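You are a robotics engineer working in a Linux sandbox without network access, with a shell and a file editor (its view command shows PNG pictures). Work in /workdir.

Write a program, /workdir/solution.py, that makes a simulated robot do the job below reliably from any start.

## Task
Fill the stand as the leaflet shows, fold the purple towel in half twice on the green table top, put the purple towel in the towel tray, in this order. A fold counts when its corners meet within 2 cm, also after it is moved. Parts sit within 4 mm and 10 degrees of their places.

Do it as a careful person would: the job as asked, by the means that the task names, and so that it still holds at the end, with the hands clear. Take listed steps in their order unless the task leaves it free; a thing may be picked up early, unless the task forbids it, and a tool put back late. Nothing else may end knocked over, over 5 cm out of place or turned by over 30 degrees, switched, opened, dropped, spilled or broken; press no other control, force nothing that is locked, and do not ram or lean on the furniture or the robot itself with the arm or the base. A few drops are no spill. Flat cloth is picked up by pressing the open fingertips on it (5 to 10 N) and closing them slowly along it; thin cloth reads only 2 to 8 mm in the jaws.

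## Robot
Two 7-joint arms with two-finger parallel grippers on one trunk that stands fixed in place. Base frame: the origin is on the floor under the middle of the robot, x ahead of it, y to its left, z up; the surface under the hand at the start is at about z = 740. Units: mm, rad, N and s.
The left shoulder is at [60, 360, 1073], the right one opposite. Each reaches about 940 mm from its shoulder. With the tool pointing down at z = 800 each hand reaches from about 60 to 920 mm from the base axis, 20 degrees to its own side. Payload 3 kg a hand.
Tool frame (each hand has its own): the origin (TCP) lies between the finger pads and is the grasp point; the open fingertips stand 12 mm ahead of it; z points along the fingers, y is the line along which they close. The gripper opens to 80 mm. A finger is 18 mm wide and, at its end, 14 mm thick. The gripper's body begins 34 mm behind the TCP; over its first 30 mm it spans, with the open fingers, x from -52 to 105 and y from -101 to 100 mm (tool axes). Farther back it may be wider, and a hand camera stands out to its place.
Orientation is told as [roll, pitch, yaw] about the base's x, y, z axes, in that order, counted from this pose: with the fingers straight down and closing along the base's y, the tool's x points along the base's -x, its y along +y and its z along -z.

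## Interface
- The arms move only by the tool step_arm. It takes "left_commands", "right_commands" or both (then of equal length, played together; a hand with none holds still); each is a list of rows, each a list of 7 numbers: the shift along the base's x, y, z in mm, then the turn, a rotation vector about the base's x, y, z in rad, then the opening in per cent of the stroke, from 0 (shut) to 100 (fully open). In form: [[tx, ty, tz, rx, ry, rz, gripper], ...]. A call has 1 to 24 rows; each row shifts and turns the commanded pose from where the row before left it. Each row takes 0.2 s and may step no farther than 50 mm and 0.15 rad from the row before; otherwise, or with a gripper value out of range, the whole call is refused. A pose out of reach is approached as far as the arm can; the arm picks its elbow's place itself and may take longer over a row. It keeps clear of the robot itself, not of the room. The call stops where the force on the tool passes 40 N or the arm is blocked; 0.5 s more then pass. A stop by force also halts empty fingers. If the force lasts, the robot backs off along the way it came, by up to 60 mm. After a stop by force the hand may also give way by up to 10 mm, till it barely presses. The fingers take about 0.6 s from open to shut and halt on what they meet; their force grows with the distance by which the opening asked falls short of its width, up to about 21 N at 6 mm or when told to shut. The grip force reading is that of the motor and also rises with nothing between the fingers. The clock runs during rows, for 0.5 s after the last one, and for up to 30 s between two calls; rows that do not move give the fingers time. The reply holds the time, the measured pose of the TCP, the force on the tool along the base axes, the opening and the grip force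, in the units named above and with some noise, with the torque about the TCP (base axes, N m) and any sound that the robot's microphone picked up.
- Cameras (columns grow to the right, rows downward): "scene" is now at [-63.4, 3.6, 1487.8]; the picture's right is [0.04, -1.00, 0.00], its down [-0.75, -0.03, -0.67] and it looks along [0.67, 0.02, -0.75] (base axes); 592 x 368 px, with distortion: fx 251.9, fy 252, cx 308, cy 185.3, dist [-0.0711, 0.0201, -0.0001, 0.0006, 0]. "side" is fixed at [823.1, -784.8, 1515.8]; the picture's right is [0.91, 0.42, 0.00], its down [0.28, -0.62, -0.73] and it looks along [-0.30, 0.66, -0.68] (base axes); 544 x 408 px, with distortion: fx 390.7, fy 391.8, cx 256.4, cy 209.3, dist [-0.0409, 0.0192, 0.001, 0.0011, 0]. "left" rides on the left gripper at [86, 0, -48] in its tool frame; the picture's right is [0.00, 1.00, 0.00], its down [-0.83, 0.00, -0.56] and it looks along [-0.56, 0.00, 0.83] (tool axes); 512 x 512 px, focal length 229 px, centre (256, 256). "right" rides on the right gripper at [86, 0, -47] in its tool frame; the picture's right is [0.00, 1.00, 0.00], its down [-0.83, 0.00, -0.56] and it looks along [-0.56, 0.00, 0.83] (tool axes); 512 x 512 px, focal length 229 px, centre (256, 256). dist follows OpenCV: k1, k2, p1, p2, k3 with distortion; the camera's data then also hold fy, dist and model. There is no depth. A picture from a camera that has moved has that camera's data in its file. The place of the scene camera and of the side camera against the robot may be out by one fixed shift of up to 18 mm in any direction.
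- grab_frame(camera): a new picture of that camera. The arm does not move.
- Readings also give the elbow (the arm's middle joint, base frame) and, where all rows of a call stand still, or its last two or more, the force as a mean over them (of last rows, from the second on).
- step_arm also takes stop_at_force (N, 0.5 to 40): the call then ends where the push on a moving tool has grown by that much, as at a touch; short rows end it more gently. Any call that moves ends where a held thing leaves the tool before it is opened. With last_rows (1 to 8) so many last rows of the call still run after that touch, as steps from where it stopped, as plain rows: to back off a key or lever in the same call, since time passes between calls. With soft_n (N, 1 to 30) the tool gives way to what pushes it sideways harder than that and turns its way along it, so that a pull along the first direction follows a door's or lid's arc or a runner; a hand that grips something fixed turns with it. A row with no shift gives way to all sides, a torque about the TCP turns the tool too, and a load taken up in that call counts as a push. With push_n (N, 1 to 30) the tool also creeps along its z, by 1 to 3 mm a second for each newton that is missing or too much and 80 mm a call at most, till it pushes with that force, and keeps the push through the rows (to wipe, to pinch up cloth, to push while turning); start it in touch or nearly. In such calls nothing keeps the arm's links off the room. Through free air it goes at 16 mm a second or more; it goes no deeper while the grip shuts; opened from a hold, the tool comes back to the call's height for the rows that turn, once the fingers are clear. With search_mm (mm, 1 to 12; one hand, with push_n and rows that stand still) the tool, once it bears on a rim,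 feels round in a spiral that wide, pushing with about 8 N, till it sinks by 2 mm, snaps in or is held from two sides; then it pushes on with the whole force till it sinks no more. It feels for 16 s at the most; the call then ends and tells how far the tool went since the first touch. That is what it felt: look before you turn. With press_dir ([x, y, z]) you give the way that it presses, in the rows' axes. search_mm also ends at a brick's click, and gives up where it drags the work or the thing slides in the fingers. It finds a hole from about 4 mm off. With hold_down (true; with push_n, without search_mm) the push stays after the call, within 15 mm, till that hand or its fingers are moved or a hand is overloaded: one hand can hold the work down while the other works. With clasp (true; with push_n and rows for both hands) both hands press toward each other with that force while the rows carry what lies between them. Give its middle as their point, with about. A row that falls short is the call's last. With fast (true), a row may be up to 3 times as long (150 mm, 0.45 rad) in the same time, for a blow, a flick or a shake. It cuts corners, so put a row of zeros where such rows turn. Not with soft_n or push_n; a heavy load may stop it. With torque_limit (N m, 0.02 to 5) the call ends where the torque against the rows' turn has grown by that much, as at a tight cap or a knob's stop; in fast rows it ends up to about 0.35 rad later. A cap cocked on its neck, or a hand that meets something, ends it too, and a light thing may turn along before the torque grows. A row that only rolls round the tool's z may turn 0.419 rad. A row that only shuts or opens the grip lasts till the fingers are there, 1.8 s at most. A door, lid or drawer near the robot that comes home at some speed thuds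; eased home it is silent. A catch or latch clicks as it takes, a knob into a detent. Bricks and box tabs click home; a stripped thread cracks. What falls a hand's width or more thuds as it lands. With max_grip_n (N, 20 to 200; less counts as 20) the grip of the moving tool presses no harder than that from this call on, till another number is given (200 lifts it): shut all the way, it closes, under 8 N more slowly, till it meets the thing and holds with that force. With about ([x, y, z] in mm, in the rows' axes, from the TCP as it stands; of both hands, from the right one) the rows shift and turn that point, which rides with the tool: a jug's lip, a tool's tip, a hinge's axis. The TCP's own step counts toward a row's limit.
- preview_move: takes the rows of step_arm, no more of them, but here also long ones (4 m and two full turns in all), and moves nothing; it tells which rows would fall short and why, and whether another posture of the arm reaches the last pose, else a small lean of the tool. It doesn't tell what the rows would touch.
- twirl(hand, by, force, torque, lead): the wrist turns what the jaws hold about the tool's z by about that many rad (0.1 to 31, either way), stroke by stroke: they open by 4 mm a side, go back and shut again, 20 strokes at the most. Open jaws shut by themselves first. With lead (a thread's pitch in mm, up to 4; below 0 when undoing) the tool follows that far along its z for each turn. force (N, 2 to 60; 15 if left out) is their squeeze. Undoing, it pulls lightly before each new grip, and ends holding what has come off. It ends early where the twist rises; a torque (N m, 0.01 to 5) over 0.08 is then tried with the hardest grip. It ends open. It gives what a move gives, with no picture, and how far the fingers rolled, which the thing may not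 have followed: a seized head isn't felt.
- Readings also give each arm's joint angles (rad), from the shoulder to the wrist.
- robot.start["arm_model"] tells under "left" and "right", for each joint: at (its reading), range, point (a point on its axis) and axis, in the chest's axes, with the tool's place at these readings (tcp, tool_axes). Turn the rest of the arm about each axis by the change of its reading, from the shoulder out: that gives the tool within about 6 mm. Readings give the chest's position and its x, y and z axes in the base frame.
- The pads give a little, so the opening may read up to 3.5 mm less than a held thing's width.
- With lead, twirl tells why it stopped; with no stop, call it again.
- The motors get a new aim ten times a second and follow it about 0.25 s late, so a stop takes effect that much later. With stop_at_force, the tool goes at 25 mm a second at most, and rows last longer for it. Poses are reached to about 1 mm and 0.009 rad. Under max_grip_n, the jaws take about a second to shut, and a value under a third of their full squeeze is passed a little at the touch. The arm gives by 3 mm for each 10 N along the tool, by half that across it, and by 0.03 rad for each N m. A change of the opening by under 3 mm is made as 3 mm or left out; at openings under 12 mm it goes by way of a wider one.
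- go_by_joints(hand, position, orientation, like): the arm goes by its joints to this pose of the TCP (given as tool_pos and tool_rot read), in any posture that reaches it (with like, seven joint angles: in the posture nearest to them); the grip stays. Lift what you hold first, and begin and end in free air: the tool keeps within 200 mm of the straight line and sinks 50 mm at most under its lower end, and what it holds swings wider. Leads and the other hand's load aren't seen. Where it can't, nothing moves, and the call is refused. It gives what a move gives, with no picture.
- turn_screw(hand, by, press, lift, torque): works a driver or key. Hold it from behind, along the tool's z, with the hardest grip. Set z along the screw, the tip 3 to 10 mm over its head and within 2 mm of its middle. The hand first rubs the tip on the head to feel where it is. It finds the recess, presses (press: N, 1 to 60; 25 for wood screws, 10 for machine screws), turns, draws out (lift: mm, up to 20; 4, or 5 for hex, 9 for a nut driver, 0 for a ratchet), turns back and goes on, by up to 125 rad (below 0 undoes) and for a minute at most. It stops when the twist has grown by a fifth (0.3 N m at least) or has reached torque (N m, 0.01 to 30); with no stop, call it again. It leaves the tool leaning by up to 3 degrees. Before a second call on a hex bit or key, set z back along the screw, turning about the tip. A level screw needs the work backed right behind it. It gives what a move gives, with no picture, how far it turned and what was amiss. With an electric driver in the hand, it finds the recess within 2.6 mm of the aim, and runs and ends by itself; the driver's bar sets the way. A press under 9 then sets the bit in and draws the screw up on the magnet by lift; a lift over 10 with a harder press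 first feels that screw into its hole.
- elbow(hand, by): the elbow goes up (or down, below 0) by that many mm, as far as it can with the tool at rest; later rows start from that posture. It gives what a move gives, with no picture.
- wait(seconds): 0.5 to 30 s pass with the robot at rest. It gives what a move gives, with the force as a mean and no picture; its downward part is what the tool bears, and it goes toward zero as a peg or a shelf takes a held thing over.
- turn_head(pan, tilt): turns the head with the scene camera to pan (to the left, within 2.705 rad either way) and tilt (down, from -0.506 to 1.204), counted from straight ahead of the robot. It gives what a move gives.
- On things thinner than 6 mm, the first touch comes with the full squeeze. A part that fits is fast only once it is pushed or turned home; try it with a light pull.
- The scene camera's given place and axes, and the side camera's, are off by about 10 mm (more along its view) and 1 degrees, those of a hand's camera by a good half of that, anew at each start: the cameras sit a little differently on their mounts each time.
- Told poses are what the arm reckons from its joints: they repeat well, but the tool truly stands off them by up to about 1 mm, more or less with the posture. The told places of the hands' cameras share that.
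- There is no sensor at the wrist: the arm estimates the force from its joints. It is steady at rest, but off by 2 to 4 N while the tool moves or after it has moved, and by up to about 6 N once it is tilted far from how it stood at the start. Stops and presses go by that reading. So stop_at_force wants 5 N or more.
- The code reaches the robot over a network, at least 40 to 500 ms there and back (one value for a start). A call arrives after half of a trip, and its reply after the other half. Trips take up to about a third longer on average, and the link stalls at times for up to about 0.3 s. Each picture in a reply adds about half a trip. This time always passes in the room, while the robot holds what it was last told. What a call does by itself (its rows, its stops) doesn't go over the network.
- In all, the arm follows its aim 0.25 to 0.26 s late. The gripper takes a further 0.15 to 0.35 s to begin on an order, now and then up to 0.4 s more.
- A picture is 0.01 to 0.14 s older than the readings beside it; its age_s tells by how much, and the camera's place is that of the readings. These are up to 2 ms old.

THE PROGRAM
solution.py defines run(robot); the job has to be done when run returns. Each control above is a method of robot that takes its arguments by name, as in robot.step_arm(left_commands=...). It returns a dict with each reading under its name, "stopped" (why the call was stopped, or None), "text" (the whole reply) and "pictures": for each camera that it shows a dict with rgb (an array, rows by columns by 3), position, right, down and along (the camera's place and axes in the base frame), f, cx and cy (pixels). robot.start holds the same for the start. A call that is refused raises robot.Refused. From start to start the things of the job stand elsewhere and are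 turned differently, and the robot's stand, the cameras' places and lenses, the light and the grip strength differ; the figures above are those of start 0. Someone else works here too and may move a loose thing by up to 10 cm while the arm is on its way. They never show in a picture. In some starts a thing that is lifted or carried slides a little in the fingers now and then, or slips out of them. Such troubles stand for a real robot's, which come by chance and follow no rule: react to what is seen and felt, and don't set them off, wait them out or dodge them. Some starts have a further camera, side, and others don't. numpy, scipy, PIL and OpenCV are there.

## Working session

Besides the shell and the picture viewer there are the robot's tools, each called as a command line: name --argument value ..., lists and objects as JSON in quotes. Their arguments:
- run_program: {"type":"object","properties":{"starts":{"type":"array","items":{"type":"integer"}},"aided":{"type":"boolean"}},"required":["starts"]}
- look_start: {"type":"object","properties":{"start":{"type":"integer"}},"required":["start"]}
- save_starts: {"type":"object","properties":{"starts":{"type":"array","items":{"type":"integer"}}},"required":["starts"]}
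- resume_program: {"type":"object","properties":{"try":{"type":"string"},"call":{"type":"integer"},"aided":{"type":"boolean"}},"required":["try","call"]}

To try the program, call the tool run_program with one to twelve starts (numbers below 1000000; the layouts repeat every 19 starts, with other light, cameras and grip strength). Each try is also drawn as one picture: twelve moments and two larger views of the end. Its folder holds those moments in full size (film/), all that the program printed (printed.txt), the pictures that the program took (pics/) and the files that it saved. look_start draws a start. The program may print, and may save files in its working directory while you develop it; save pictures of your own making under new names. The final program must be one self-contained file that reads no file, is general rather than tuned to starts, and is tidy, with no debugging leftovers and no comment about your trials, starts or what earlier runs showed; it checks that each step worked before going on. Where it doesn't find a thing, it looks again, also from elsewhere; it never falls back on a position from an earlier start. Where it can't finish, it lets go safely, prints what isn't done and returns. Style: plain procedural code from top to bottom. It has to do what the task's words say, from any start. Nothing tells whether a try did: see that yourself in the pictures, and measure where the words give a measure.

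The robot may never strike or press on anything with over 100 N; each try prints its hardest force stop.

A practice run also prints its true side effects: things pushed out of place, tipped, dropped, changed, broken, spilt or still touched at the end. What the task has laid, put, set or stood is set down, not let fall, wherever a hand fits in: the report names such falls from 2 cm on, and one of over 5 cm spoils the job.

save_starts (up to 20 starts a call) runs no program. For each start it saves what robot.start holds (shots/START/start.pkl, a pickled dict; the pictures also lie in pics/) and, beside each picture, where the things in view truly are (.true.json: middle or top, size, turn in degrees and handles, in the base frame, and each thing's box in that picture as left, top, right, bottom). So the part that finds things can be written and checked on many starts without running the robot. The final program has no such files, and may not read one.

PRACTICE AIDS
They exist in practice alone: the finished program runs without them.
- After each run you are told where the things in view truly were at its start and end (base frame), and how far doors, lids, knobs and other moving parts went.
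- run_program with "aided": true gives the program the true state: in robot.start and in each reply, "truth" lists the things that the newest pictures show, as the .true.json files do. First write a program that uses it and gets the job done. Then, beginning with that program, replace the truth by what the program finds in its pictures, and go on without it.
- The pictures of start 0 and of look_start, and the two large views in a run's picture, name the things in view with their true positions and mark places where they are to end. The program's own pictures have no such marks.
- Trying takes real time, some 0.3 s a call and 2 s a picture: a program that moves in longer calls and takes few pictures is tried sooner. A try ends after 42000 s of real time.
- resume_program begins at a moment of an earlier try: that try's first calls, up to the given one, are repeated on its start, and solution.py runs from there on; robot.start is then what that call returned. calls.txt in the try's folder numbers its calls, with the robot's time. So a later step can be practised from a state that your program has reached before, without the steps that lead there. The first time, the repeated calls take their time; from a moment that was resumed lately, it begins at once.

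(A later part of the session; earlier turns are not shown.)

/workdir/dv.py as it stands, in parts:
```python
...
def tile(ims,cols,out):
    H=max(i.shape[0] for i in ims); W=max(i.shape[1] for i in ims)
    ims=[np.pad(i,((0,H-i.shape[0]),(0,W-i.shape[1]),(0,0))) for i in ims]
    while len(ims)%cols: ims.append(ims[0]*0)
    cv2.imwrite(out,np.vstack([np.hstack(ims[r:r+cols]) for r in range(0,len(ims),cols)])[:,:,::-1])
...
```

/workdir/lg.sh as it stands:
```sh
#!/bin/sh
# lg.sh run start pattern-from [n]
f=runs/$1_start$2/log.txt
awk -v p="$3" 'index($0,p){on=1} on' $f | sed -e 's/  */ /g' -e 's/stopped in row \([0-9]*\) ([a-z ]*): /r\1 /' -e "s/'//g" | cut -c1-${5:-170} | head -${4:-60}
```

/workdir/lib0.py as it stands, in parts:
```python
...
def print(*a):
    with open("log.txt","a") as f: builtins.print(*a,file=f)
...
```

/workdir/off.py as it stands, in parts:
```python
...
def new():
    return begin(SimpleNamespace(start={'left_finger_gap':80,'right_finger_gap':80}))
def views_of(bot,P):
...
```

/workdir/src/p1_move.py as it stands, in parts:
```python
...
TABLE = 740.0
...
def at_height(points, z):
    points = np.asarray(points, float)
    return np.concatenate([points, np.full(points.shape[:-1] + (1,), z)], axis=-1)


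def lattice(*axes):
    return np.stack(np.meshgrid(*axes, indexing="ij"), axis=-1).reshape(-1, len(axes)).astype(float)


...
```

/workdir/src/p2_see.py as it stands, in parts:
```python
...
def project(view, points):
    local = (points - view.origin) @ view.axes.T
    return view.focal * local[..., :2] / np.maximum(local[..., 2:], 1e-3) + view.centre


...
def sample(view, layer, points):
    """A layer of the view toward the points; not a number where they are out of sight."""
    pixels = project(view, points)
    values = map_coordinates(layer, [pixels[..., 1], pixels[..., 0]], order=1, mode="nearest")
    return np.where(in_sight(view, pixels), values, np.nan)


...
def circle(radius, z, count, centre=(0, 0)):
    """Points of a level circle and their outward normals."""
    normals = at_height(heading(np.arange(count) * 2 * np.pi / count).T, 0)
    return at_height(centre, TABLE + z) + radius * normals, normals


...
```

View /workdir/v/a.png

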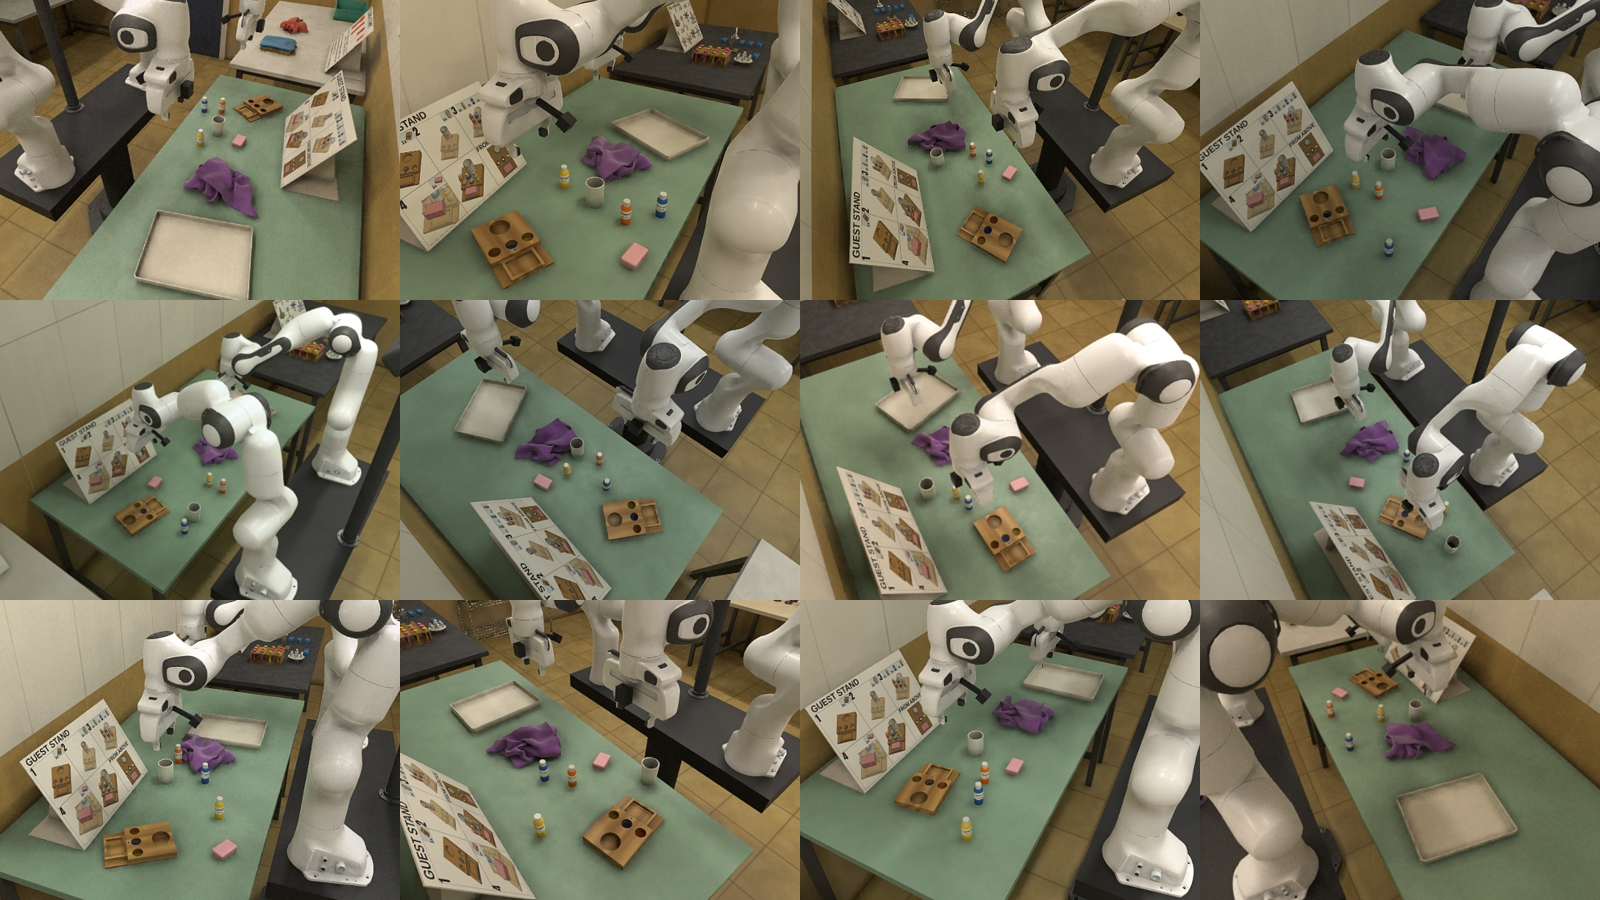

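```bash
cd /workdir && grep -n "fold_lengthwise" runs/047_start115/log.txt | head -3; ./lg.sh 047 115 "> fold_lengthwise" 22 330; grep -m3 "err " runs/047_start115/log.txt; grep -m4 "= find " runs/047_start115/log.txt; python3 t8.py
```

```text
507:[194] 396/1730  > fold_lengthwise   
512:[197] 396/1736  < fold_lengthwise False
532:[206] 405/1753  > fold_lengthwise   
[194] 396/1730 > fold_lengthwise 
[194] 396/1731 = choose_mat [582. 21. 0.52] 1.1s
[195] 396/1735 preview left hand would fall short: row 5, 6, 7, 8, 9, 10, 11, 12, 13, 14, 15, 16, 17, 18, 19, 20, 21 (row 5: joint 5, 6 at its end (1 is at the shoulder); short by 15.0 mm and 0.017 rad; another posture of the arm reaches the l
[196] 396/1736 preview left hand would fall short: row 5, 6, 7, 8, 9, 10, 11, 12, 13, 14, 15, 16, 17, 18, 19, 20, 21 (row 5: joint 5, 6 at its end (1 is at the shoulder); short by 15.0 mm and 0.017 rad; another posture of the arm reaches the l
[197] 396/1736 preview left hand would fall short: row 1, 2, 3, 4, 5, 6, 7, 8, 9, 10, 11, 12, 13, 14, 15, 16, 17, 18, 19, 20, 21 (row 1: joint 5, 6 at its end (1 is at the shoulder); short by 38.0 mm and 0.105 rad; another posture of the arm r
[197] 396/1736 < fold_lengthwise False
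[197] 396/1736 > give_up_hold 
[197] 396/1736 < give_up_hold None
[198] 400/1738 . 15 l [592.0, 277.3, 919.2] [-1.5 0.28 0.41] F[0.2, -0.6, 0.4] g80.0 r [525.5, -55.4, 1110.2] [ 0. 0.3 -0. ] F[0.7, -0.4, -0.4] g80.0 NOTE left hand out of reach, approached as far as the arm can: row 1 (row 1: joint 5, 6 at its end (1 is at the shoulder); short by 3.0 mm and 0.035 rad)
[199] 401/1740 . 15 l [590.6, 277.4, 921.7] [-1.49 0.27 0.42] F[-1.1, -1.0, 0.4] g80.0 NOTE left hand out of reach, approached as far as the arm can: row 1 (row 1: joint 5, 6 at its end (1 is at the shoulder); short by 3.0 mm and 0.035 rad)
[200] 402/1742 . 1 r [536.7, -62.0, 1109.3] [ 0. 0.3 -0. ] F[-0.8, 0.2, 0.7] g80.0 
[201] 402/1743 pic 48 left
[202] 402/1744 pic 49 right
[202] 402/1744 TOWEL [[411, 364, 743], [674, 276, 748], [552, -147, 743], [293, -72, 743]] open 0.99 top 748.0
[202] 402/1744 seen 122616 [([294, -70], 1.7, 0.4), ([549, -145], 1.7, 0.2), ([672, 277], 1.7, 0.2), ([414, 361], 1.7, 0.2)]
[202] 402/1744 rect [476.01 108.51 -0.28] [272.23 449.77] 10.6
[202] 402/1744 > spread_towel 
[203] 404/1747 . 15 l [589.8, 277.5, 923.7] [-1.48 0.27 0.42] F[-1.0, -1.8, 0.8] g80.0 r [536.5, -62.1, 1109.4] [ 0. 0.3 -0. ] F[-0.8, -0.2, 0.6] g80.0 NOTE left hand out of reach, approached as far as the arm can: row 1 (row 1: joint 5, 6 at its end (1 is at the shoulder); short by 3.0 mm and 0.035 rad)
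[204] 405/1749 . 15 l [588.0, 277.8, 925.6] [-1.46 0.27 0.43] F[-0.8, -2.0, 2.1] g80.0 NOTE left hand out of reach, approached as far as the arm can: row 1 (row 1: joint 5, 6 at its end (1 is at the shoulder); short by 3.0 mm and 0.035 rad)
[205] 405/1751 pic 50 left
[206] 405/1753 pic 51 right
[206] 405/1753 TOWEL [[411, 364, 743], [674, 276, 748], [552, -147, 743], [293, -72, 743]] open 0.99 top 748.0
[25] 38/114       err stand [0.03 0.67] -0.3 z [740.0, 762.0] tilt 0
[25] 38/114       err tray [-0.52 -0.2 ] -0.4 z [740.0, 765.0] tilt 0
[25] 38/114       err beaker [ 1.12 -3.12] 86.0 z [740.0, 815.0] tilt 0
[6] 5/23    = find ([ 434.81 -270.43    1.17] 1.00) 2.1s
[6] 5/34    = find ([523.5  431.81  -1.97] 0.99) 3.9s
[6] 5/36    = find ([704.75 342.12   0.09] 0.99) 0.7s
[25] 38/111    = find ([527.75 447.27  -1.99] 1.00) 0.0s
0 front 355 | (546 -3 0) room 36 0.2s | (546 -18 0) room 36 0.2s | (546 -18 0) room 36 0.2s | (495 -24 0) room 46 2.5s | r f1 -1 r0.5 | fwd 1 reach 62 yaws 0.0 -1.3
1 front 205 | (561 90 35) room 19 0.4s | (465 114 -15) room 25 0.2s | (465 114 -15) room 25 0.2s | (594 15 30) room 43 1.0s | r f1 -1 r0.5 | fwd -1 reach 64 yaws 0.5 1.2
2 front 355 | (546 0 0) room 68 0.1s | (546 0 0) room 51 0.1s | (546 0 0) room 51 0.1s | (510 -33 0) room 86 2.0s | r f1 -1 r0.5 | fwd 1 reach 60 yaws 0.0 -2.0
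3 front 305 | (496 0 0) room 99 0.1s | (496 0 0) room 69 0.1s | (496 0 0) room 69 0.1s | (484 -15 0) room 98 2.2s | r f1 -1 r0.5 | fwd 1 reach 62 yaws 0.0 -1.6
4 front 305 | (496 0 0) room 65 0.1s | (496 0 0) room 43 0.1s | (496 0 0) room 43 0.1s | (475 -9 0) room 56 2.5s | r f1 -1 r0.5 | fwd 1 reach 62 yaws 0.0 -1.9
5 front 405 | (596 0 0) room 38 0.1s | (557 -9 0) room 15 0.3s | (557 -9 0) room 15 0.3s | (518 39 0) room 36 1.6s | l f1 -1 r0.5 | fwd 1 reach 211 yaws 0.0 2.0
6 front 355 | (531 174 0) room 36 0.1s | (546 168 0) room 36 0.1s | (546 168 0) room 36 0.1s | (624 162 0) room 38 0.7s | l f1 -1 r0.5 | fwd 1 reach 144 yaws 0.0 1.1
7 front 255 | (467 -18 15) room 14 1.5s | (437 -21 0) room 16 0.2s | (437 -21 0) room 16 0.2s | (401 -21 15) room 21 3.4s | r f1 -1 r0.5 | fwd -1 reach 147 yaws 0.3 1.9
8 front 305 | (496 0 0) room 37 0.2s | (481 -48 0) room 47 0.5s | (481 -48 0) room 47 0.5s | (484 -15 0) room 41 1.4s | r f1 -1 r0.5 | fwd 1 reach 62 yaws 0.0 -1.4
9 front 305 | (496 0 0) room 40 0.1s | (496 0 0) room 38 0.1s | (496 0 0) room 38 0.2s | (466 3 0) room 37 3.0s | l f1 -1 r0.5 | fwd 1 reach 153 yaws 0.0 1.5
10 front 205 | (438 18 0) room 2 0.5s | (453 -3 -5) room 18 0.3s | (453 -3 -5) room 18 0.2s | (459 24 30) room 43 0.3s | r f1 -1 r0.5 | fwd -1 reach 125 yaws 0.5 1.4
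11 front 205 | (444 126 -10) room 26 1.0s | (468 123 0) room 25 0.5s | (468 123 0) room 25 0.5s | (423 129 -25) room 28 1.0s | l f1 -1 r0.5 | fwd -1 reach 106 yaws -0.4 -1.5
12 front 355 | (528 -57 0) room 33 0.1s | (534 -30 5) room 24 0.5s | (534 -30 5) room 24 0.5s | (537 -51 20) room 36 4.7s | r f1 -1 r0.5 | fwd 1 reach 115 yaws 0.3 -1.5
13 front 255 | (467 0 0) room 63 0.1s | (455 -6 0) room 57 0.2s | (455 -6 0) room 57 0.2s | (446 0 0) room 56 0.2s | r f1 -1 r0.5 | fwd -1 reach 71 yaws 0.0 1.3
14 front 305 | (496 0 0) room 93 0.1s | (496 0 0) room 62 0.1s | (496 0 0) room 62 0.1s | (484 -15 0) room 79 3.4s | r f1 -1 r0.5 | fwd 1 reach 62 yaws 0.0 -1.6
15 front 305 | (496 0 0) room 75 0.2s | (496 -6 0) room 49 0.3s | (496 -6 0) room 49 0.3s | (484 -15 0) room 72 3.5s | r f1 -1 r0.5 | fwd 1 reach 62 yaws 0.0 -1.3
16 front 305 | (496 0 0) room 91 0.2s | (496 0 0) room 91 0.2s | (496 0 0) room 91 0.2s | (484 -15 0) room 98 3.6s | r f1 -1 r0.5 | fwd 1 reach 62 yaws 0.0 -1.6
17 front 305 | (460 -33 0) room 16 0.1s | (514 -54 -10) room 18 0.3s | (514 -54 -10) room 18 0.3s | (451 -6 0) room 35 0.4s | r f1 -1 r0.5 | fwd -1 reach 73 yaws 0.0 1.4
18 front 355 | (531 -39 0) room 35 0.1s | (546 -75 0) room 35 0.2s | (546 -75 0) room 35 0.2s | (486 -45 0) room 36 1.1s | r f1 -1 r0.5 | fwd 1 reach 84 yaws 0.0 -1.8
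```

```bash
cd /workdir && grep -h "preview" runs/047_start*/log.txt | sed -e 's/^.*preview//' | cut -c1-200 | sed -e 's/[0-9.]\+ mm/N mm/g' -e 's/[0-9.]\+ rad/N rad/g' | sort | uniq -c | sort -rn | head -20; for i in 100 101 102 104 105 106 107 108 112 113 115 117; do echo $i $(grep -c preview runs/047_start$i/log.txt); done; cat fake.py | head -80
```

```text
     38  left hand would fall short: row 5, 6, 7, 8, 9, 10, 11, 12, 13, 14, 15, 16, 17, 18, 19, 20, 21 (row 5: joint 5, 6 at its end (1 is at the shoulder); short by N mm and N rad; another posture of 
     19  left hand would fall short: row 2, 3, 4, 5, 6, 7, 8, 9, 10, 11, 12, 13, 14, 15, 16, 17, 18, 19, 20, 21 (row 2: joint 5, 6 at its end (1 is at the shoulder); short by N mm and N rad; another po
      4  left hand would fall short: row 6, 7, 8, 9, 10, 11, 12, 13, 14, 15, 16, 17, 18, 19, 20, 21 (row 6: joint 5, 6 at its end (1 is at the shoulder); short by N mm and N rad; another posture of the
      4  left hand would fall short: row 5, 6, 7, 8, 9, 10, 11, 12, 13, 14, 15, 16, 17, 18, 19, 20, 21 (row 5: joint 5, 6 at its end (1 is at the shoulder); short by N mm and N rad; another posture of th
      2  left hand would fall short: row 6, 7, 8, 9, 10, 11, 12, 13, 14, 15, 16, 17, 18, 19, 20, 21 (row 6: joint 5, 6 at its end (1 is at the shoulder); short by N mm and N rad; another posture of the a
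      2  left hand would fall short: row 1, 2, 3, 4, 5, 6, 7, 8, 9, 10, 11, 12, 13, 14, 15, 16, 17, 18, 19, 20, 21 (row 1: joint 5, 6 at its end (1 is at the shoulder); short by N mm and N rad; another 
      2  left hand would fall short: row 1, 2, 3, 4, 5, 6, 7, 8, 9, 10, 11, 12, 13, 14, 15, 16, 17, 18, 19, 20, 21 (row 1: joint 5, 6 at its end (1 is at the shoulder); short by N mm and N rad; another
      1  left hand would fall short: row 2, 3, 4, 5, 6, 7, 8, 9, 10, 11, 12, 13, 14, 15, 16, 17, 18, 19, 20, 21 (row 2: joint 5, 6 at its end (1 is at the shoulder); short by N mm and N rad; another pos
      1  left hand would fall short: row 1, 2, 3 (row 1: joint 4 at its end (1 is at the shoulder); short by N mm and N rad; another posture of the arm reaches the last pose)
      1  left hand would fall short: row 1, 2 (row 1: joint 4 at its end (1 is at the shoulder); short by N mm and N rad; another posture of the arm reaches the last pose)
100 0
101 0
102 0
104 0
105 0
106 0
107 0
108 0
112 0
113 0
115 74
117 0
# a kinematic stand-in for the robot, to exercise code paths offline
import sys,os,pickle,numpy as np
from scipy.spatial.transform import Rotation as Rn
os.makedirs('/tmp/999_start50',exist_ok=True)
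S=pickle.load(open('/workdir/shots/12/start.pkl','rb')); P=pickle.load(open('/workdir/runs/034_start50/pics.pkl','rb'))
src=open('/workdir/solution.py').read(); os.chdir('/tmp/999_start50'); open('log.txt','w'); exec(src); exec(open('/workdir/src/state.py').read())
class Fake:
    Refused=type('Refused',(Exception,),{})
    def __init__(s): s.start=dict(S); s.r=dict(S); s.k=58; s.held=8.0; s.yaw={'left':0.,'right':0.}
    def step_arm(s,**k):
        r=dict(s.r)
        for h in HANDS:
            rows=k.get(h+'_commands') or []; assert len(rows)<=24
            for row in rows:
                assert np.linalg.norm(row[:3])<=50 and np.linalg.norm(row[3:6])<=.15 and 0<=row[6]<=100,row
                r[h+'_tool_pos']=list(np.array(r[h+'_tool_pos'])+row[:3]); r[h+'_tool_rot']=list((Rn.from_rotvec(row[3:6])*Rn.from_euler('xyz',r[h+'_tool_rot'])).as_euler('xyz'))
                s.yaw[h]=near_angle(r[h+'_tool_rot'][2],s.yaw[h]); r[h+'_finger_gap']=max(row[6]*.8,s.held); r['t']+=.2
            j=list(r[h+'_joint angles']); j[6]=SIDE[h]*(s.yaw[h]-middle_yaw(h,np.array(r[h+'_tool_pos'])))-np.pi/4; r[h+'_joint angles']=j
        r['stopped']=None; r['text']=''; s.r=r; return r
    def preview_move(s,**k): return dict(text='ok')
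    def grab_frame(s,camera):
        p=[p for p in P[s.k:s.k+2] if p['hand']==camera][0]; return dict(s.r,pictures={camera:p['pic']},truth=p['truth'])
```

```bash
cd /workdir && awk '/^\[18[0-9]\]|^\[19[0-4]\]/' runs/047_start115/log.txt | sed -e 's/  */ /g' | cut -c1-360 | grep -v "^\[[0-9]*\] [0-9/]* [<>]"; python3 - <<'E'
import pickle,numpy as np
P=pickle.load(open('runs/047_start115/pics.pkl','rb'))
for k in (40,42,44,46,48,50,60): print(k,P[k]['n'],P[k]['reply']['left_joint angles'],P[k]['reply']['left_tool_pos'],P[k]['reply']['left_elbow'])
S=pickle.load(open('shots/115/start.pkl','rb'))
for h in ('left','right'):
    m=S['arm_model'][h]; print(h,{k:v for k,v in m.items() if k!='joints'})
    for j in m['joints'] if 'joints' in m else []: print(j)
E
```

```text
[180] 359/1486 . 7 {'stop_at_force': 7, 'max_grip_n': 200} l [635.7, 269.8, 758.9] [-1.89 0.28 0. ] F[-0.6, -0.9, 1.8] g42.0 r [523.2, -104.7, 761.3] [1.26 0.28 0. ] F[-0.5, -0.3, 4.2] g41.9 STOP stopped in row 7 (right hand): the force on the tool changed by as much as was asked; the commanded pose now lies on the row's line, as far along as t
[181] 361/1498 . 5 {'push_n': 8} l [636.0, 270.1, 757.8] [-1.89 0.28 0. ] F[-2.1, -1.6, 8.1] g42.1 r [522.7, -105.0, 760.6] [1.26 0.27 0.01] F[0.8, 0.6, 8.3] g41.8 
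[182] 373/1593 . 11 {'push_n': 8} l [636.2, 270.3, 757.9] [-1.89 0.28 0.01] F[-0.1, -0.3, 8.4] g4.6 r [522.6, -105.5, 760.7] [ 1.26 0.27 -0. ] F[1.9, 0.2, 8.1] g6.4 
[183] 374/1602 . 1 l [636.2, 270.3, 757.9] [-1.89 0.28 0.01] F[-0.1, -0.3, 8.4] g4.6 r [522.6, -105.5, 760.7] [ 1.26 0.27 -0. ] F[2.0, 0.3, 8.0] g6.4 
[184] 375/1614 . 1 l [636.0, 270.7, 769.8] [-1.89 0.28 0. ] F[0.3, -1.3, 1.3] g4.4 r [521.9, -106.1, 772.9] [1.25 0.28 0. ] F[0.2, 1.2, 1.7] g4.6 
[185] 379/1648 . 17 l [327.7, 360.1, 1027.5] [-1.83 0.28 0. ] F[-0.4, -1.7, -0.3] g4.4 r [189.6, -12.2, 1027.4] [1.31 0.28 0. ] F[0.6, 0.3, -0.5] g4.6 
[186] 381/1658 . 9 {'stop_at_force': 6} l [329.3, 364.3, 1027.4] [-1.83 0.27 0. ] F[-1.0, -5.2, 0.8] g4.4 r [189.2, -15.2, 1027.6] [1.31 0.28 0. ] F[0.6, 5.0, -0.3] g4.6 STOP stopped in row 5 (right hand): the force on the tool changed by as much as was asked; the commanded pose now lies on the row's line, as far along as t
[187] 386/1700 . 21 l [606.3, 282.0, 784.3] [-1.83 0.28 0.49] F[-0.6, -1.5, 0.2] g4.3 r [504.2, -102.5, 783.6] [ 1.32 0.28 -0.5 ] F[0.1, 1.0, -0.2] g4.4 
[188] 389/1710 . 4 l [622.5, 278.6, 785.0] [-1.82 0.28 0.49] F[-0.3, -1.0, 0.7] g50.4 r [520.9, -106.4, 784.1] [ 1.31 0.28 -0.51] F[-0.5, -0.8, 1.1] g50.3 
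[189] 391/1714 . 6 l [608.9, 275.6, 875.3] [-1.82 0.28 0.49] F[-0.9, -1.8, 0.5] g50.4 r [510.1, -97.2, 875.0] [ 1.31 0.28 -0.51] F[0.3, 1.1, 1.1] g50.3 
[190] 392/1718 . 18 l [594.8, 276.9, 915.4] [-1.5 0.28 0.41] F[-0.9, -1.2, 0.2] g80.0 r [513.5, -90.1, 919.6] [ 1.07 0.28 -0.41] F[-0.2, -2.1, 0.2] g80.0 NOTE left hand out of reach, approached as far as the arm can: row 4 (row 4: joint 5, 6 at its end (1 is at the shoulder); short by 4.0 mm and 0.035 rad)
[191] 393/1720 . 15 l [592.8, 277.1, 917.2] [-1.5 0.28 0.41] F[-0.4, -1.3, 0.3] g80.0 NOTE left hand out of reach, approached as far as the arm can: row 1 (row 1: joint 5, 6 at its end (1 is at the shoulder); short by 3.0 mm and 0.035 rad)
[192] 396/1727 . 12 r [525.6, -55.3, 1110.1] [-0. 0.3 -0. ] F[0.6, -0.3, -0.6] g80.0 
[193] 396/1729 pic 46 left
[194] 396/1730 pic 47 right
[194] 396/1730 TOWEL [[411, 364, 743], [674, 276, 748], [552, -147, 743], [293, -72, 743]] open 0.99 top 748.0
[194] 396/1730 seen 124360 [([292, -70], 1.7, 0.4), ([549, -146], 1.7, 0.2), ([673, 276], 1.7, 0.2), ([413, 364], 1.7, 0.2)]
[194] 396/1730 rect [476.33 109.11 -0.28] [274.89 452.48] 10.2
[194] 396/1731 = choose_mat [582. 21. 0.52] 1.1s
40 137 [0.925, 0.136, -0.586, 1.78, 0.169, 1.532, 0.3] [551.7, 145.3, 1111.1] [163.0, 299.0, 1377.2]
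42 163 [0.984, 0.386, -0.986, 1.602, 0.314, 1.632, -0.052] [621.7, 259.9, 1109.7] [206.9, 263.9, 1349.1]
44 177 [0.867, -0.098, -0.695, 2.011, -0.014, 1.497, 0.188] [525.1, 283.1, 1110.1] [120.9, 369.9, 1394.1]
46 193 [1.058, 0.689, -0.965, 1.831, -2.857, -0.572, 1.676] [592.9, 277.1, 917.2] [236.0, 187.1, 1287.1]
48 201 [1.072, 0.675, -0.979, 1.845, -2.857, -0.567, 1.682] [590.7, 277.6, 921.6] [232.2, 188.0, 1291.0]
50 205 [1.096, 0.674, -1.002, 1.854, -2.857, -0.571, 1.703] [588.0, 277.8, 925.6] [228.0, 185.9, 1292.2]
60 234 [1.258, 0.609, -1.164, 1.95, -2.845, -0.569, 1.833] [567.5, 279.9, 958.1] [196.1, 186.0, 1313.1]
left {'at': [0.06423, -0.26197, 0.08308, 2.5885, 0.02967, 0.81385, 0.12409], 'range': [[-2.86234, 2.86234], [-1.72788, 1.72788], [-2.86234, 2.86234], [0.10472, 3.03687], [-2.86234, 2.86234], [-0.57596, 3.12414], [-3.64774, 2.07694]], 'point': [[60.0, 360.0, 0.0], [60.0, 360.0, 0.0], [-21.7, 365.3, 305.2], [57.1, 353.3, 326.5], [390.1, 309.3, 123.0], [390.1, 309.3, 123.0], [477.5, 298.3, 16.0]], 'axis': [[0.0, 0.0, -1.0], [0.0642, 0.9979, 0.0], [0.2585, -0.0166, -0.9659], [0.1441, 0.9893, 0.0215], [-0.7217, 0.0902, 0.6863], [0.124, 0.9923, 0.0], [-0.0006, 0.0001, 1.0]], 'slides': [False, False, False, False, False, False, False], 'tcp': [477.5, 298.3, -84.0], 'tool_axes': [[-1.0, 0.0002, -0.0006], [0.0002, 1.0, -0.0001], [0.0006, -0.0001, -1.0]]}
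right {'at': [0.75677, -0.19007, -0.00244, 2.32234, -0.00017, 1.00932, 0.75852], 'range': [[-2.86234, 2.86234], [-1.72788, 1.72788], [-2.86234, 2.86234], [0.10472, 3.03687], [-2.86234, 2.86234], [-0.57596, 3.12414], [-3.64774, 2.07694]], 'point': [[60.0, -360.0, 0.0], [60.0, -360.0, 0.0], [16.6, -401.0, 310.3], [75.6, -345.5, 325.9], [344.5, -92.8, 191.3], [344.5, -92.8, 191.3], [408.6, -32.5, 84.3]], 'axis': [[0.0, 0.0, 1.0], [-0.6865, 0.7271, 0.0], [-0.1374, -0.1297, 0.982], [-0.6847, 0.7288, 0.0005], [0.6167, 0.5798, -0.5325], [-0.6848, 0.7288, 0.0004], [-0.0003, 0.0002, -1.0]], 'slides': [False, False, False, False, False, False, False], 'tcp': [408.6, -32.5, -15.7], 'tool_axes': [[-1.0, 0.0043, 0.0003], [0.0043, 1.0, 0.0002], [-0.0003, 0.0002, -1.0]]}
```

```bash
cd /workdir && cat > cs.py <<'E'
# corner shots of 047 -> cs.pkl (with true corners in the frame open/hem)
from off import *
import pickle
out=[]
for i in (100,101,102,104,105,106,107,108,112,113,115,117):
    P=pickle.load(open(f'runs/047_start{i}/pics.pkl','rb'))
    for k,p in enumerate(P):
        if 'tag' in p:
            t=[x for x in p['truth'] if x['name']=='purple towel']
            if not t: continue
            C=np.array(t[0]['own_corners'],float); C=C[np.argsort(-C[:,2],kind='stable')]
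            out.append(dict(p,start=i,k=k,C=C))
pickle.dump(out,open('cs.pkl','wb'))
from scipy.spatial.distance import pdist
for n,p in enumerate(out):
    if p['tag']=='top':
        L=(p['C'][:,:2]-p['corner'][:2])@p['sides'].T
        print(n,p['start'],p['k'],'tray' if p['intray'] else 'table',[q['tag'] for q in out[n:n+4] if q['start']==p['start'] and np.all(q['corner']==p['corner'])],'across',L[:,0].round(),'along',L[:,1].round(),'z',p['C'][:,2]-740,'MAX',round(pdist(L).max()),p['rect'][1])
E
python3 cs.py
```

```text
0 100 48 table ['top', 'hem', 'diag', 'side'] across [ -2.   5.   3. -17.] along [-9. -1.  4. -5.] z [27.  8.  3.  3.] MAX 22 [136.7 230.4]
4 100 55 tray ['top', 'hem', 'diag', 'side'] across [ -6.   2.  -1. -10.] along [ -2.  -0.   5. -10.] z [26. 14.  7.  7.] MAX 18 [141.  228.9]
8 100 73 table ['top', 'hem', 'diag', 'side'] across [ -0.   6.   0. -11.] along [-10.   1.   2.  -0.] z [24. 11.  7.  3.] MAX 17 [139.8 228.3]
12 100 80 tray ['top', 'hem', 'side'] across [-0.  6. -3. -1.] along [ -2.  -1. -12.   2.] z [27. 16.  7.  7.] MAX 14 [141.4 228.3]
15 102 56 table ['top'] across [-13.  -4.   4.  -7.] along [-210.   -2.    2.   -6.] z [29. 17.  7.  3.] MAX 213 [137.6 244.1]
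16 102 70 table ['top', 'diag'] across [  1.   3.   3. -11.] along [-12.   0.   1.   2.] z [20. 16. 10.  3.] MAX 18 [138.1 226. ]
18 102 75 tray ['top', 'side'] across [ 1.  3. -1. -8.] along [-11.   1.   5.  -5.] z [23. 18. 13.  7.] MAX 16 [140.9 230. ]
20 104 78 table ['top', 'hem', 'diag', 'side'] across [-8.  3.  2. -3.] along [-6. -1.  2. -7.] z [26. 12.  6.  3.] MAX 13 [139.4 228.7]
24 104 85 tray ['top', 'hem', 'diag', 'side'] across [-18.  -5.  -2.   8.] along [ -4.  -0.   4. -12.] z [25. 15.  7.  7.] MAX 27 [140.6 231.4]
28 105 76 table ['top', 'side'] across [-5.  3. -6. -5.] along [-2.  1.  7. -5.] z [24. 20.  8.  3.] MAX 12 [137.9 228.9]
30 105 81 tray ['top', 'diag', 'side'] across [-0.  4. -5. -1.] along [ -4.  -0.   4. -10.] z [25. 19.  8.  7.] MAX 14 [138.8 232.4]
33 105 97 table ['top', 'side'] across [ -5.   1.   4. -15.] along [-12.   4.   4.  -2.] z [24. 14.  7.  3.] MAX 20 [138.2 225.4]
35 105 102 tray ['top', 'side'] across [ -6.   0.   2. -15.] along [-10.   5.   6.  -1.] z [24. 19. 11.  7.] MAX 18 [140.7 227.3]
37 107 52 table ['top', 'side'] across [ 2.  5.  7. -6.] along [-7.  2.  3. -5.] z [24. 18.  8.  3.] MAX 15 [136.5 229.6]
39 107 57 tray ['top', 'hem', 'diag', 'side'] across [-0.  2.  3.  0.] along [ -7.   3.   6. -10.] z [25. 20. 10.  7.] MAX 16 [140.7 230.1]
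43 107 72 table ['top', 'side'] across [ 2.  5.  4. -4.] along [-3.  4.  4. -2.] z [24. 15.  9.  3.] MAX 11 [138.7 227.5]
45 107 77 tray ['top', 'hem', 'diag', 'side'] across [-4.  2. -2. -5.] along [ -4.   1.  -0. -13.] z [25. 15.  8.  7.] MAX 15 [139.8 229.3]
49 108 54 table ['top'] across [ -1.  -2.   5. -11.] along [-15.   4.   2.   0.] z [26. 16. 12.  3.] MAX 19 [137.2 229.8]
50 108 58 tray ['top', 'side'] across [  2.  -7.   2. -13.] along [-15.   7.   6.   1.] z [29. 19. 13.  7.] MAX 23 [138.7 227.8]
52 108 77 table ['top', 'side'] across [ 4. -1.  7. -5.] along [-7.  5.  0. -7.] z [26. 17.  8.  3.] MAX 14 [139.2 231.4]
54 108 82 tray ['top', 'diag', 'side'] across [  3.  -5.  -1. -54.] along [ -5.   8.   3. -34.] z [30. 16.  7.  7.] MAX 65 [141.7 227.4]
57 112 47 table ['top', 'hem'] across [ 1.  3.  5. -9.] along [-10.   2.   2.  -2.] z [24. 16.  7.  3.] MAX 15 [136.4 229.4]
59 112 52 tray ['top', 'hem', 'diag', 'side'] across [ 1. -1.  2. -4.] along [-6.  4.  3. -6.] z [26. 15.  8.  7.] MAX 11 [140.4 229.5]
63 112 70 table ['top', 'hem'] across [-1. -3.  5. -9.] along [-12.   4.   2.   2.] z [28. 15. 10.  3.] MAX 16 [136.6 228. ]
65 112 75 tray ['top', 'hem', 'diag', 'side'] across [-2. -4.  3. -5.] along [-12.   5.   5.  -6.] z [24. 23. 13.  7.] MAX 17 [139.7 229.5]
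69 113 72 table ['top', 'hem', 'side'] across [-6. -1.  7. -7.] along [-6.  3.  5. -4.] z [23. 15. 10.  3.] MAX 16 [139.8 230. ]
72 113 78 tray ['top', 'side'] across [-10.  -0.   7.  -0.] along [-7.  3.  3. -9.] z [27. 20.  8.  7.] MAX 19 [142.  231.5]
```

```bash
cd /workdir && cat > cv_.py <<'E'
# cv_.py idx,.. [cols] [mark]: crops round the corner
from off import *
S=pickle.load(open('cs.pkl','rb')); ims=[]
mark=len(sys.argv)>3
for n in sys.argv[1].split(','):
    p=S[int(n)]; bot,_=new(); bot.table_tone={'right':np.zeros(3)}; v=views_of(bot,[p])[0]
    c=project(v,p['corner'][None]-np.r_[8*(p['sides'][0]+p['sides'][1]),0])[0]; h=50; Z=4
    im=cv2.getRectSubPix(np.asarray(p['pic']['rgb']),(2*h,2*h),tuple(map(float,c))).astype(np.float32)
    im=np.clip(255*(im/255*1.9)**0.9,0,255).astype(np.uint8); im=cv2.resize(im,None,fx=Z,fy=Z,interpolation=cv2.INTER_CUBIC)
    if mark:
        for q,col in zip(project(v,p['C']),((255,0,0),(255,255,0),(0,255,0),(0,255,255))): cv2.circle(im,tuple(((q-c+h)*Z).astype(int)),3,col,-1)
    cv2.putText(im,f"{n} {p['start']} {p['tag']}",(4,14),0,.5,(255,255,255)); ims.append(im)
tile(ims,int(sys.argv[2]),'v/a.png')
E
python3 cv_.py 0,1,2,3,4,5,6,7,24,25,26,27 4 m
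```

```text
(no output)
```

View /workdir/v/a.png

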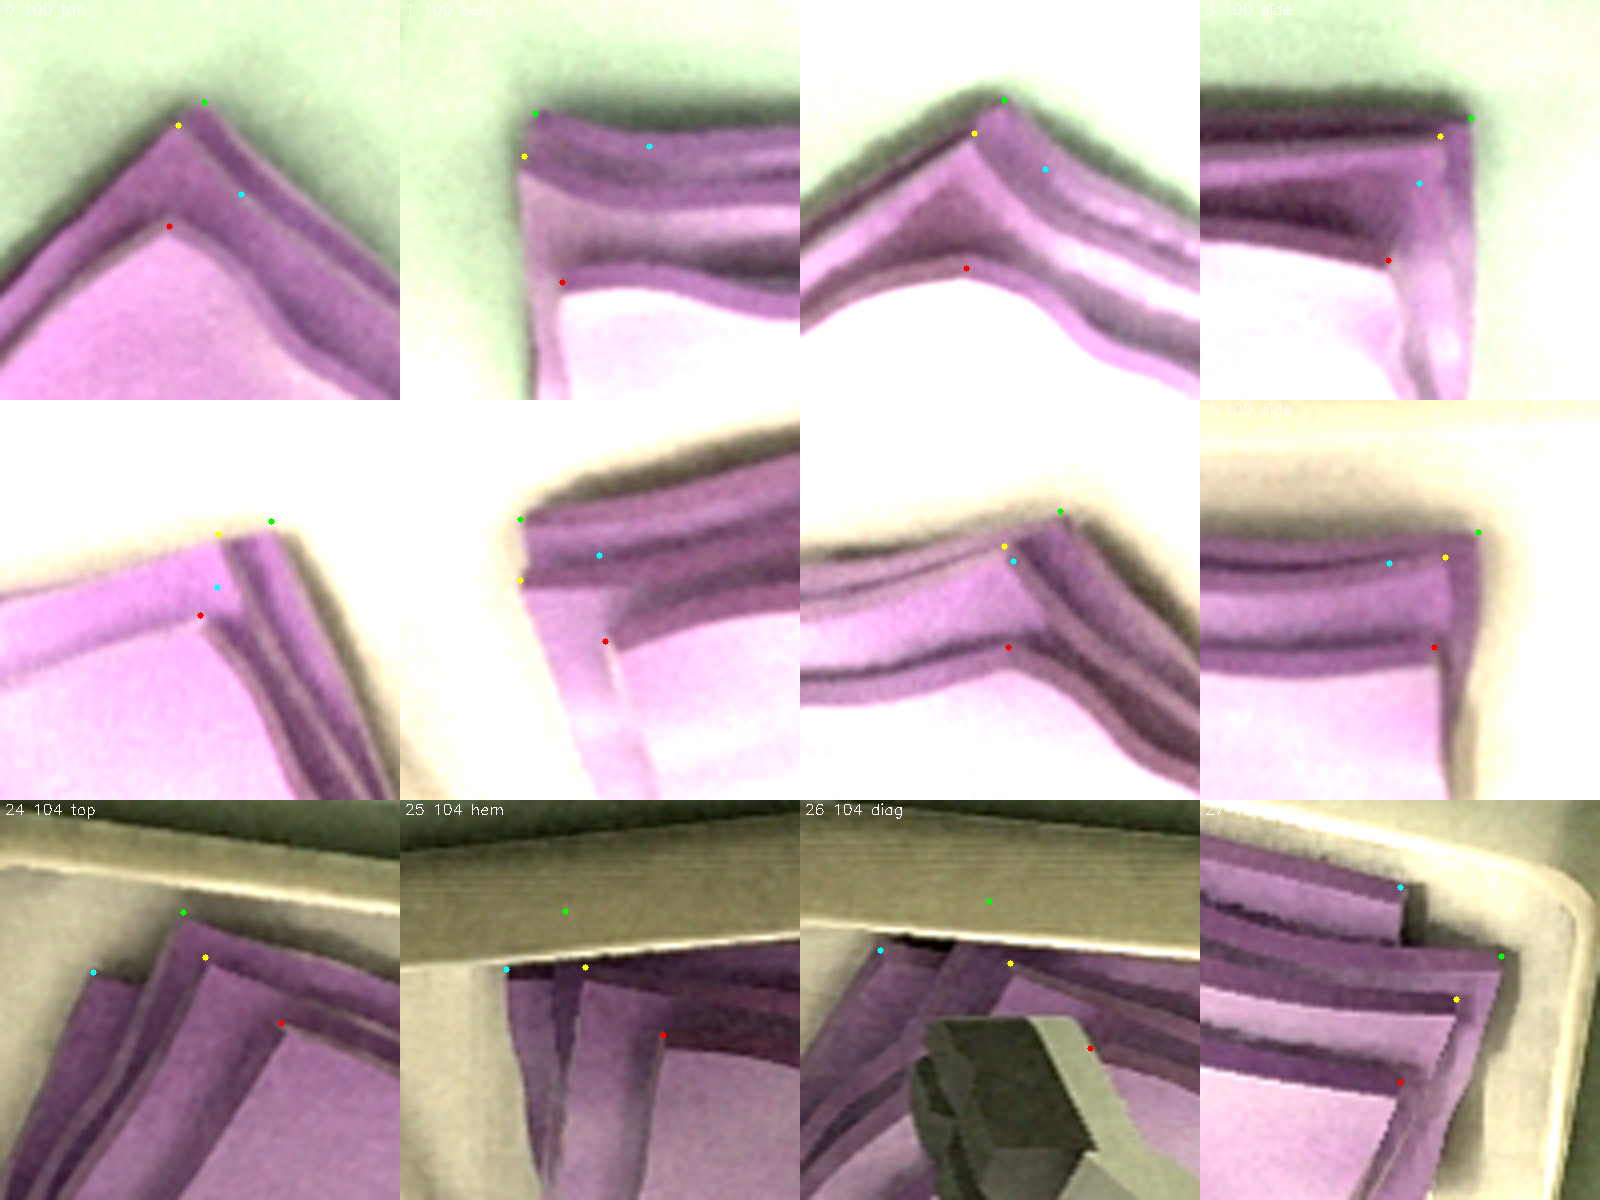

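```bash
cd /workdir && sed -i 's/im\/255\*1.9/im\/np.percentile(im[...,2][(im[...,2]>im[...,1]*1.2)],99)*.85/; s/h=50; Z=4/h=int(os.environ.get("H",50)); Z=200\/h/; s/^from off import \*/from off import *\nimport os/' cv_.py && H=90 python3 cv_.py 54,55,56,51,32,36,42,48,62,68,73,19 4 m; grep -n "TOWEL\|> carry\|> lay_layers\|> release\|> pinch" runs/047_start108/log.txt | tail -8 | cut -c1-200
```

```text
906:[392] 818/4917    > pinch  {right:[ 434.54 -211.77  758.     -0.02    0.      0.12]} 50.00 [0.02 1.  ]
916:[400] 836/5032    > release  (right) [0.02 1.  ] 60
927:[406] 844/5060     TOWEL [[504, 229, 748], [492, 221, 743], [501, 222, 766], [496, 233, 757]] open 0.27 top 777.0
942:[412] 858/5090  > carry_to_tray   
943:[413] 858/5091    > pinch  {right:[446.91 201.2  764.     0.03   0.    -0.2 ]} 70.00 [ 0.03 -1.  ]
955:[422] 884/5279    > lay_layers   {right:<(5, 6)>} 60 0
958:[424] 890/5325      > release  {right:<(5, 6)>} [-0.96  0.28] 60 0
969:[429] 899/5353     TOWEL [[344, -395, 747], [363, -457, 747], [352, -394, 770], [338, -398, 756]] open 0.27 top 776.0
```

View /workdir/v/a.png

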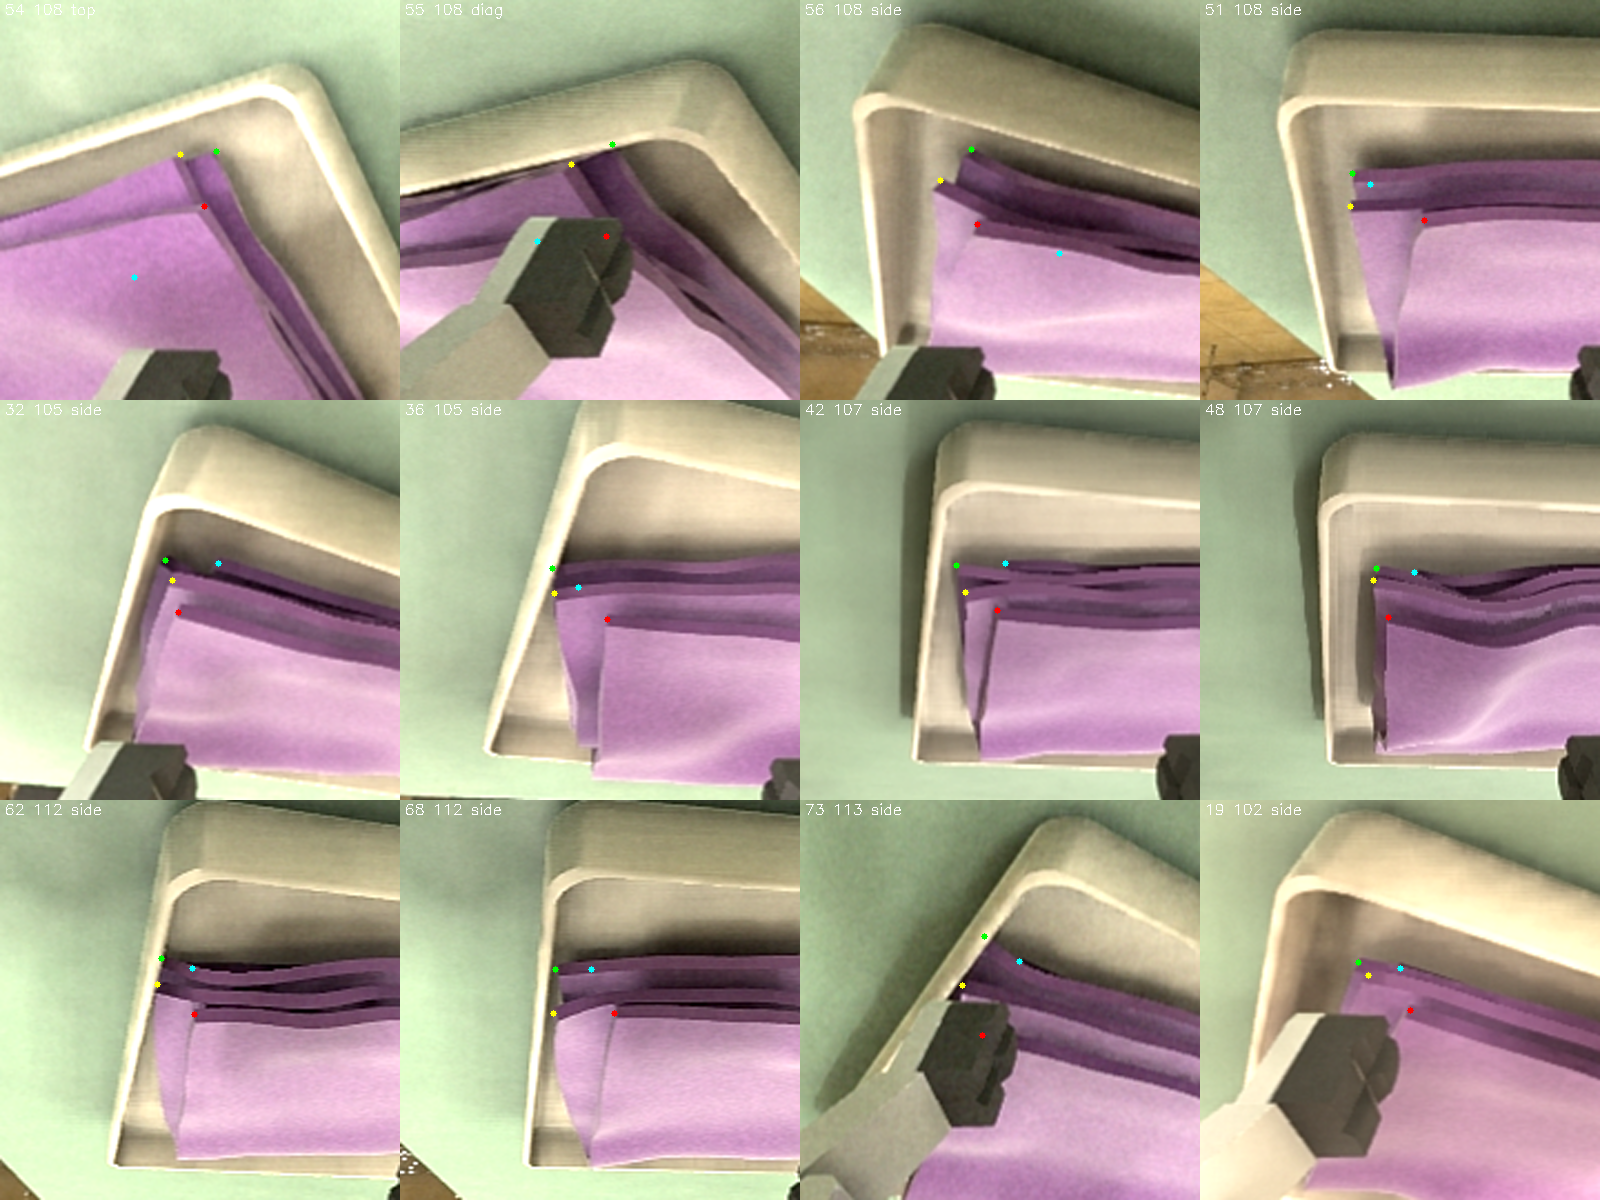

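```bash
cd /workdir && cat > cr.py <<'E'
from off import *
from scipy.ndimage import gaussian_filter
S=pickle.load(open('cs.pkl','rb')); ims=[]
tops=[n for n,p in enumerate(S) if p['tag']=='top']
for n in tops[int(sys.argv[1]):int(sys.argv[2])]:
    p=S[n]; bot,_=new(); bot.table_tone={'right':np.zeros(3)}; v=views_of(bot,[p])[0]
    g=np.arange(-45,20,0.25); G=lattice(g,g).reshape(len(g),len(g),2)
    z=TABLE+24+2*p['intray']
    pts=at_height(p['corner'][:2]+G@p['sides'],z)
    im=np.dstack([sample(v,v.rgb[...,k],pts) for k in range(3)]); im=np.nan_to_num(im)
    im=np.clip(im/np.median(im[20:80,20:80,2])*170,0,255).astype(np.uint8).copy()
    for q,col in zip(p['C'],((255,0,0),(255,255,0),(0,255,0),(0,255,255))):
        q=v.origin+(q-v.origin)*(z-v.origin[2])/(q[2]-v.origin[2]); l=((q[:2]-p['corner'][:2])@p['sides'].T+45)*4
        cv2.circle(im,(int(l[1]),int(l[0])),2,col,-1)
    cv2.putText(im,f"{n} {p['start']}",(4,14),0,.5,(255,255,255)); ims.append(im)
tile(ims,7,'v/a.png')
E
python3 cr.py 0 28
```

```text
/workdir/cr.py:11: RuntimeWarning: divide by zero encountered in divide
  im=np.clip(im/np.median(im[20:80,20:80,2])*170,0,255).astype(np.uint8).copy()
/workdir/cr.py:11: RuntimeWarning: invalid value encountered in divide
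  im=np.clip(im/np.median(im[20:80,20:80,2])*170,0,255).astype(np.uint8).copy()
/workdir/cr.py:11: RuntimeWarning: invalid value encountered in cast
  im=np.clip(im/np.median(im[20:80,20:80,2])*170,0,255).astype(np.uint8).copy()
```

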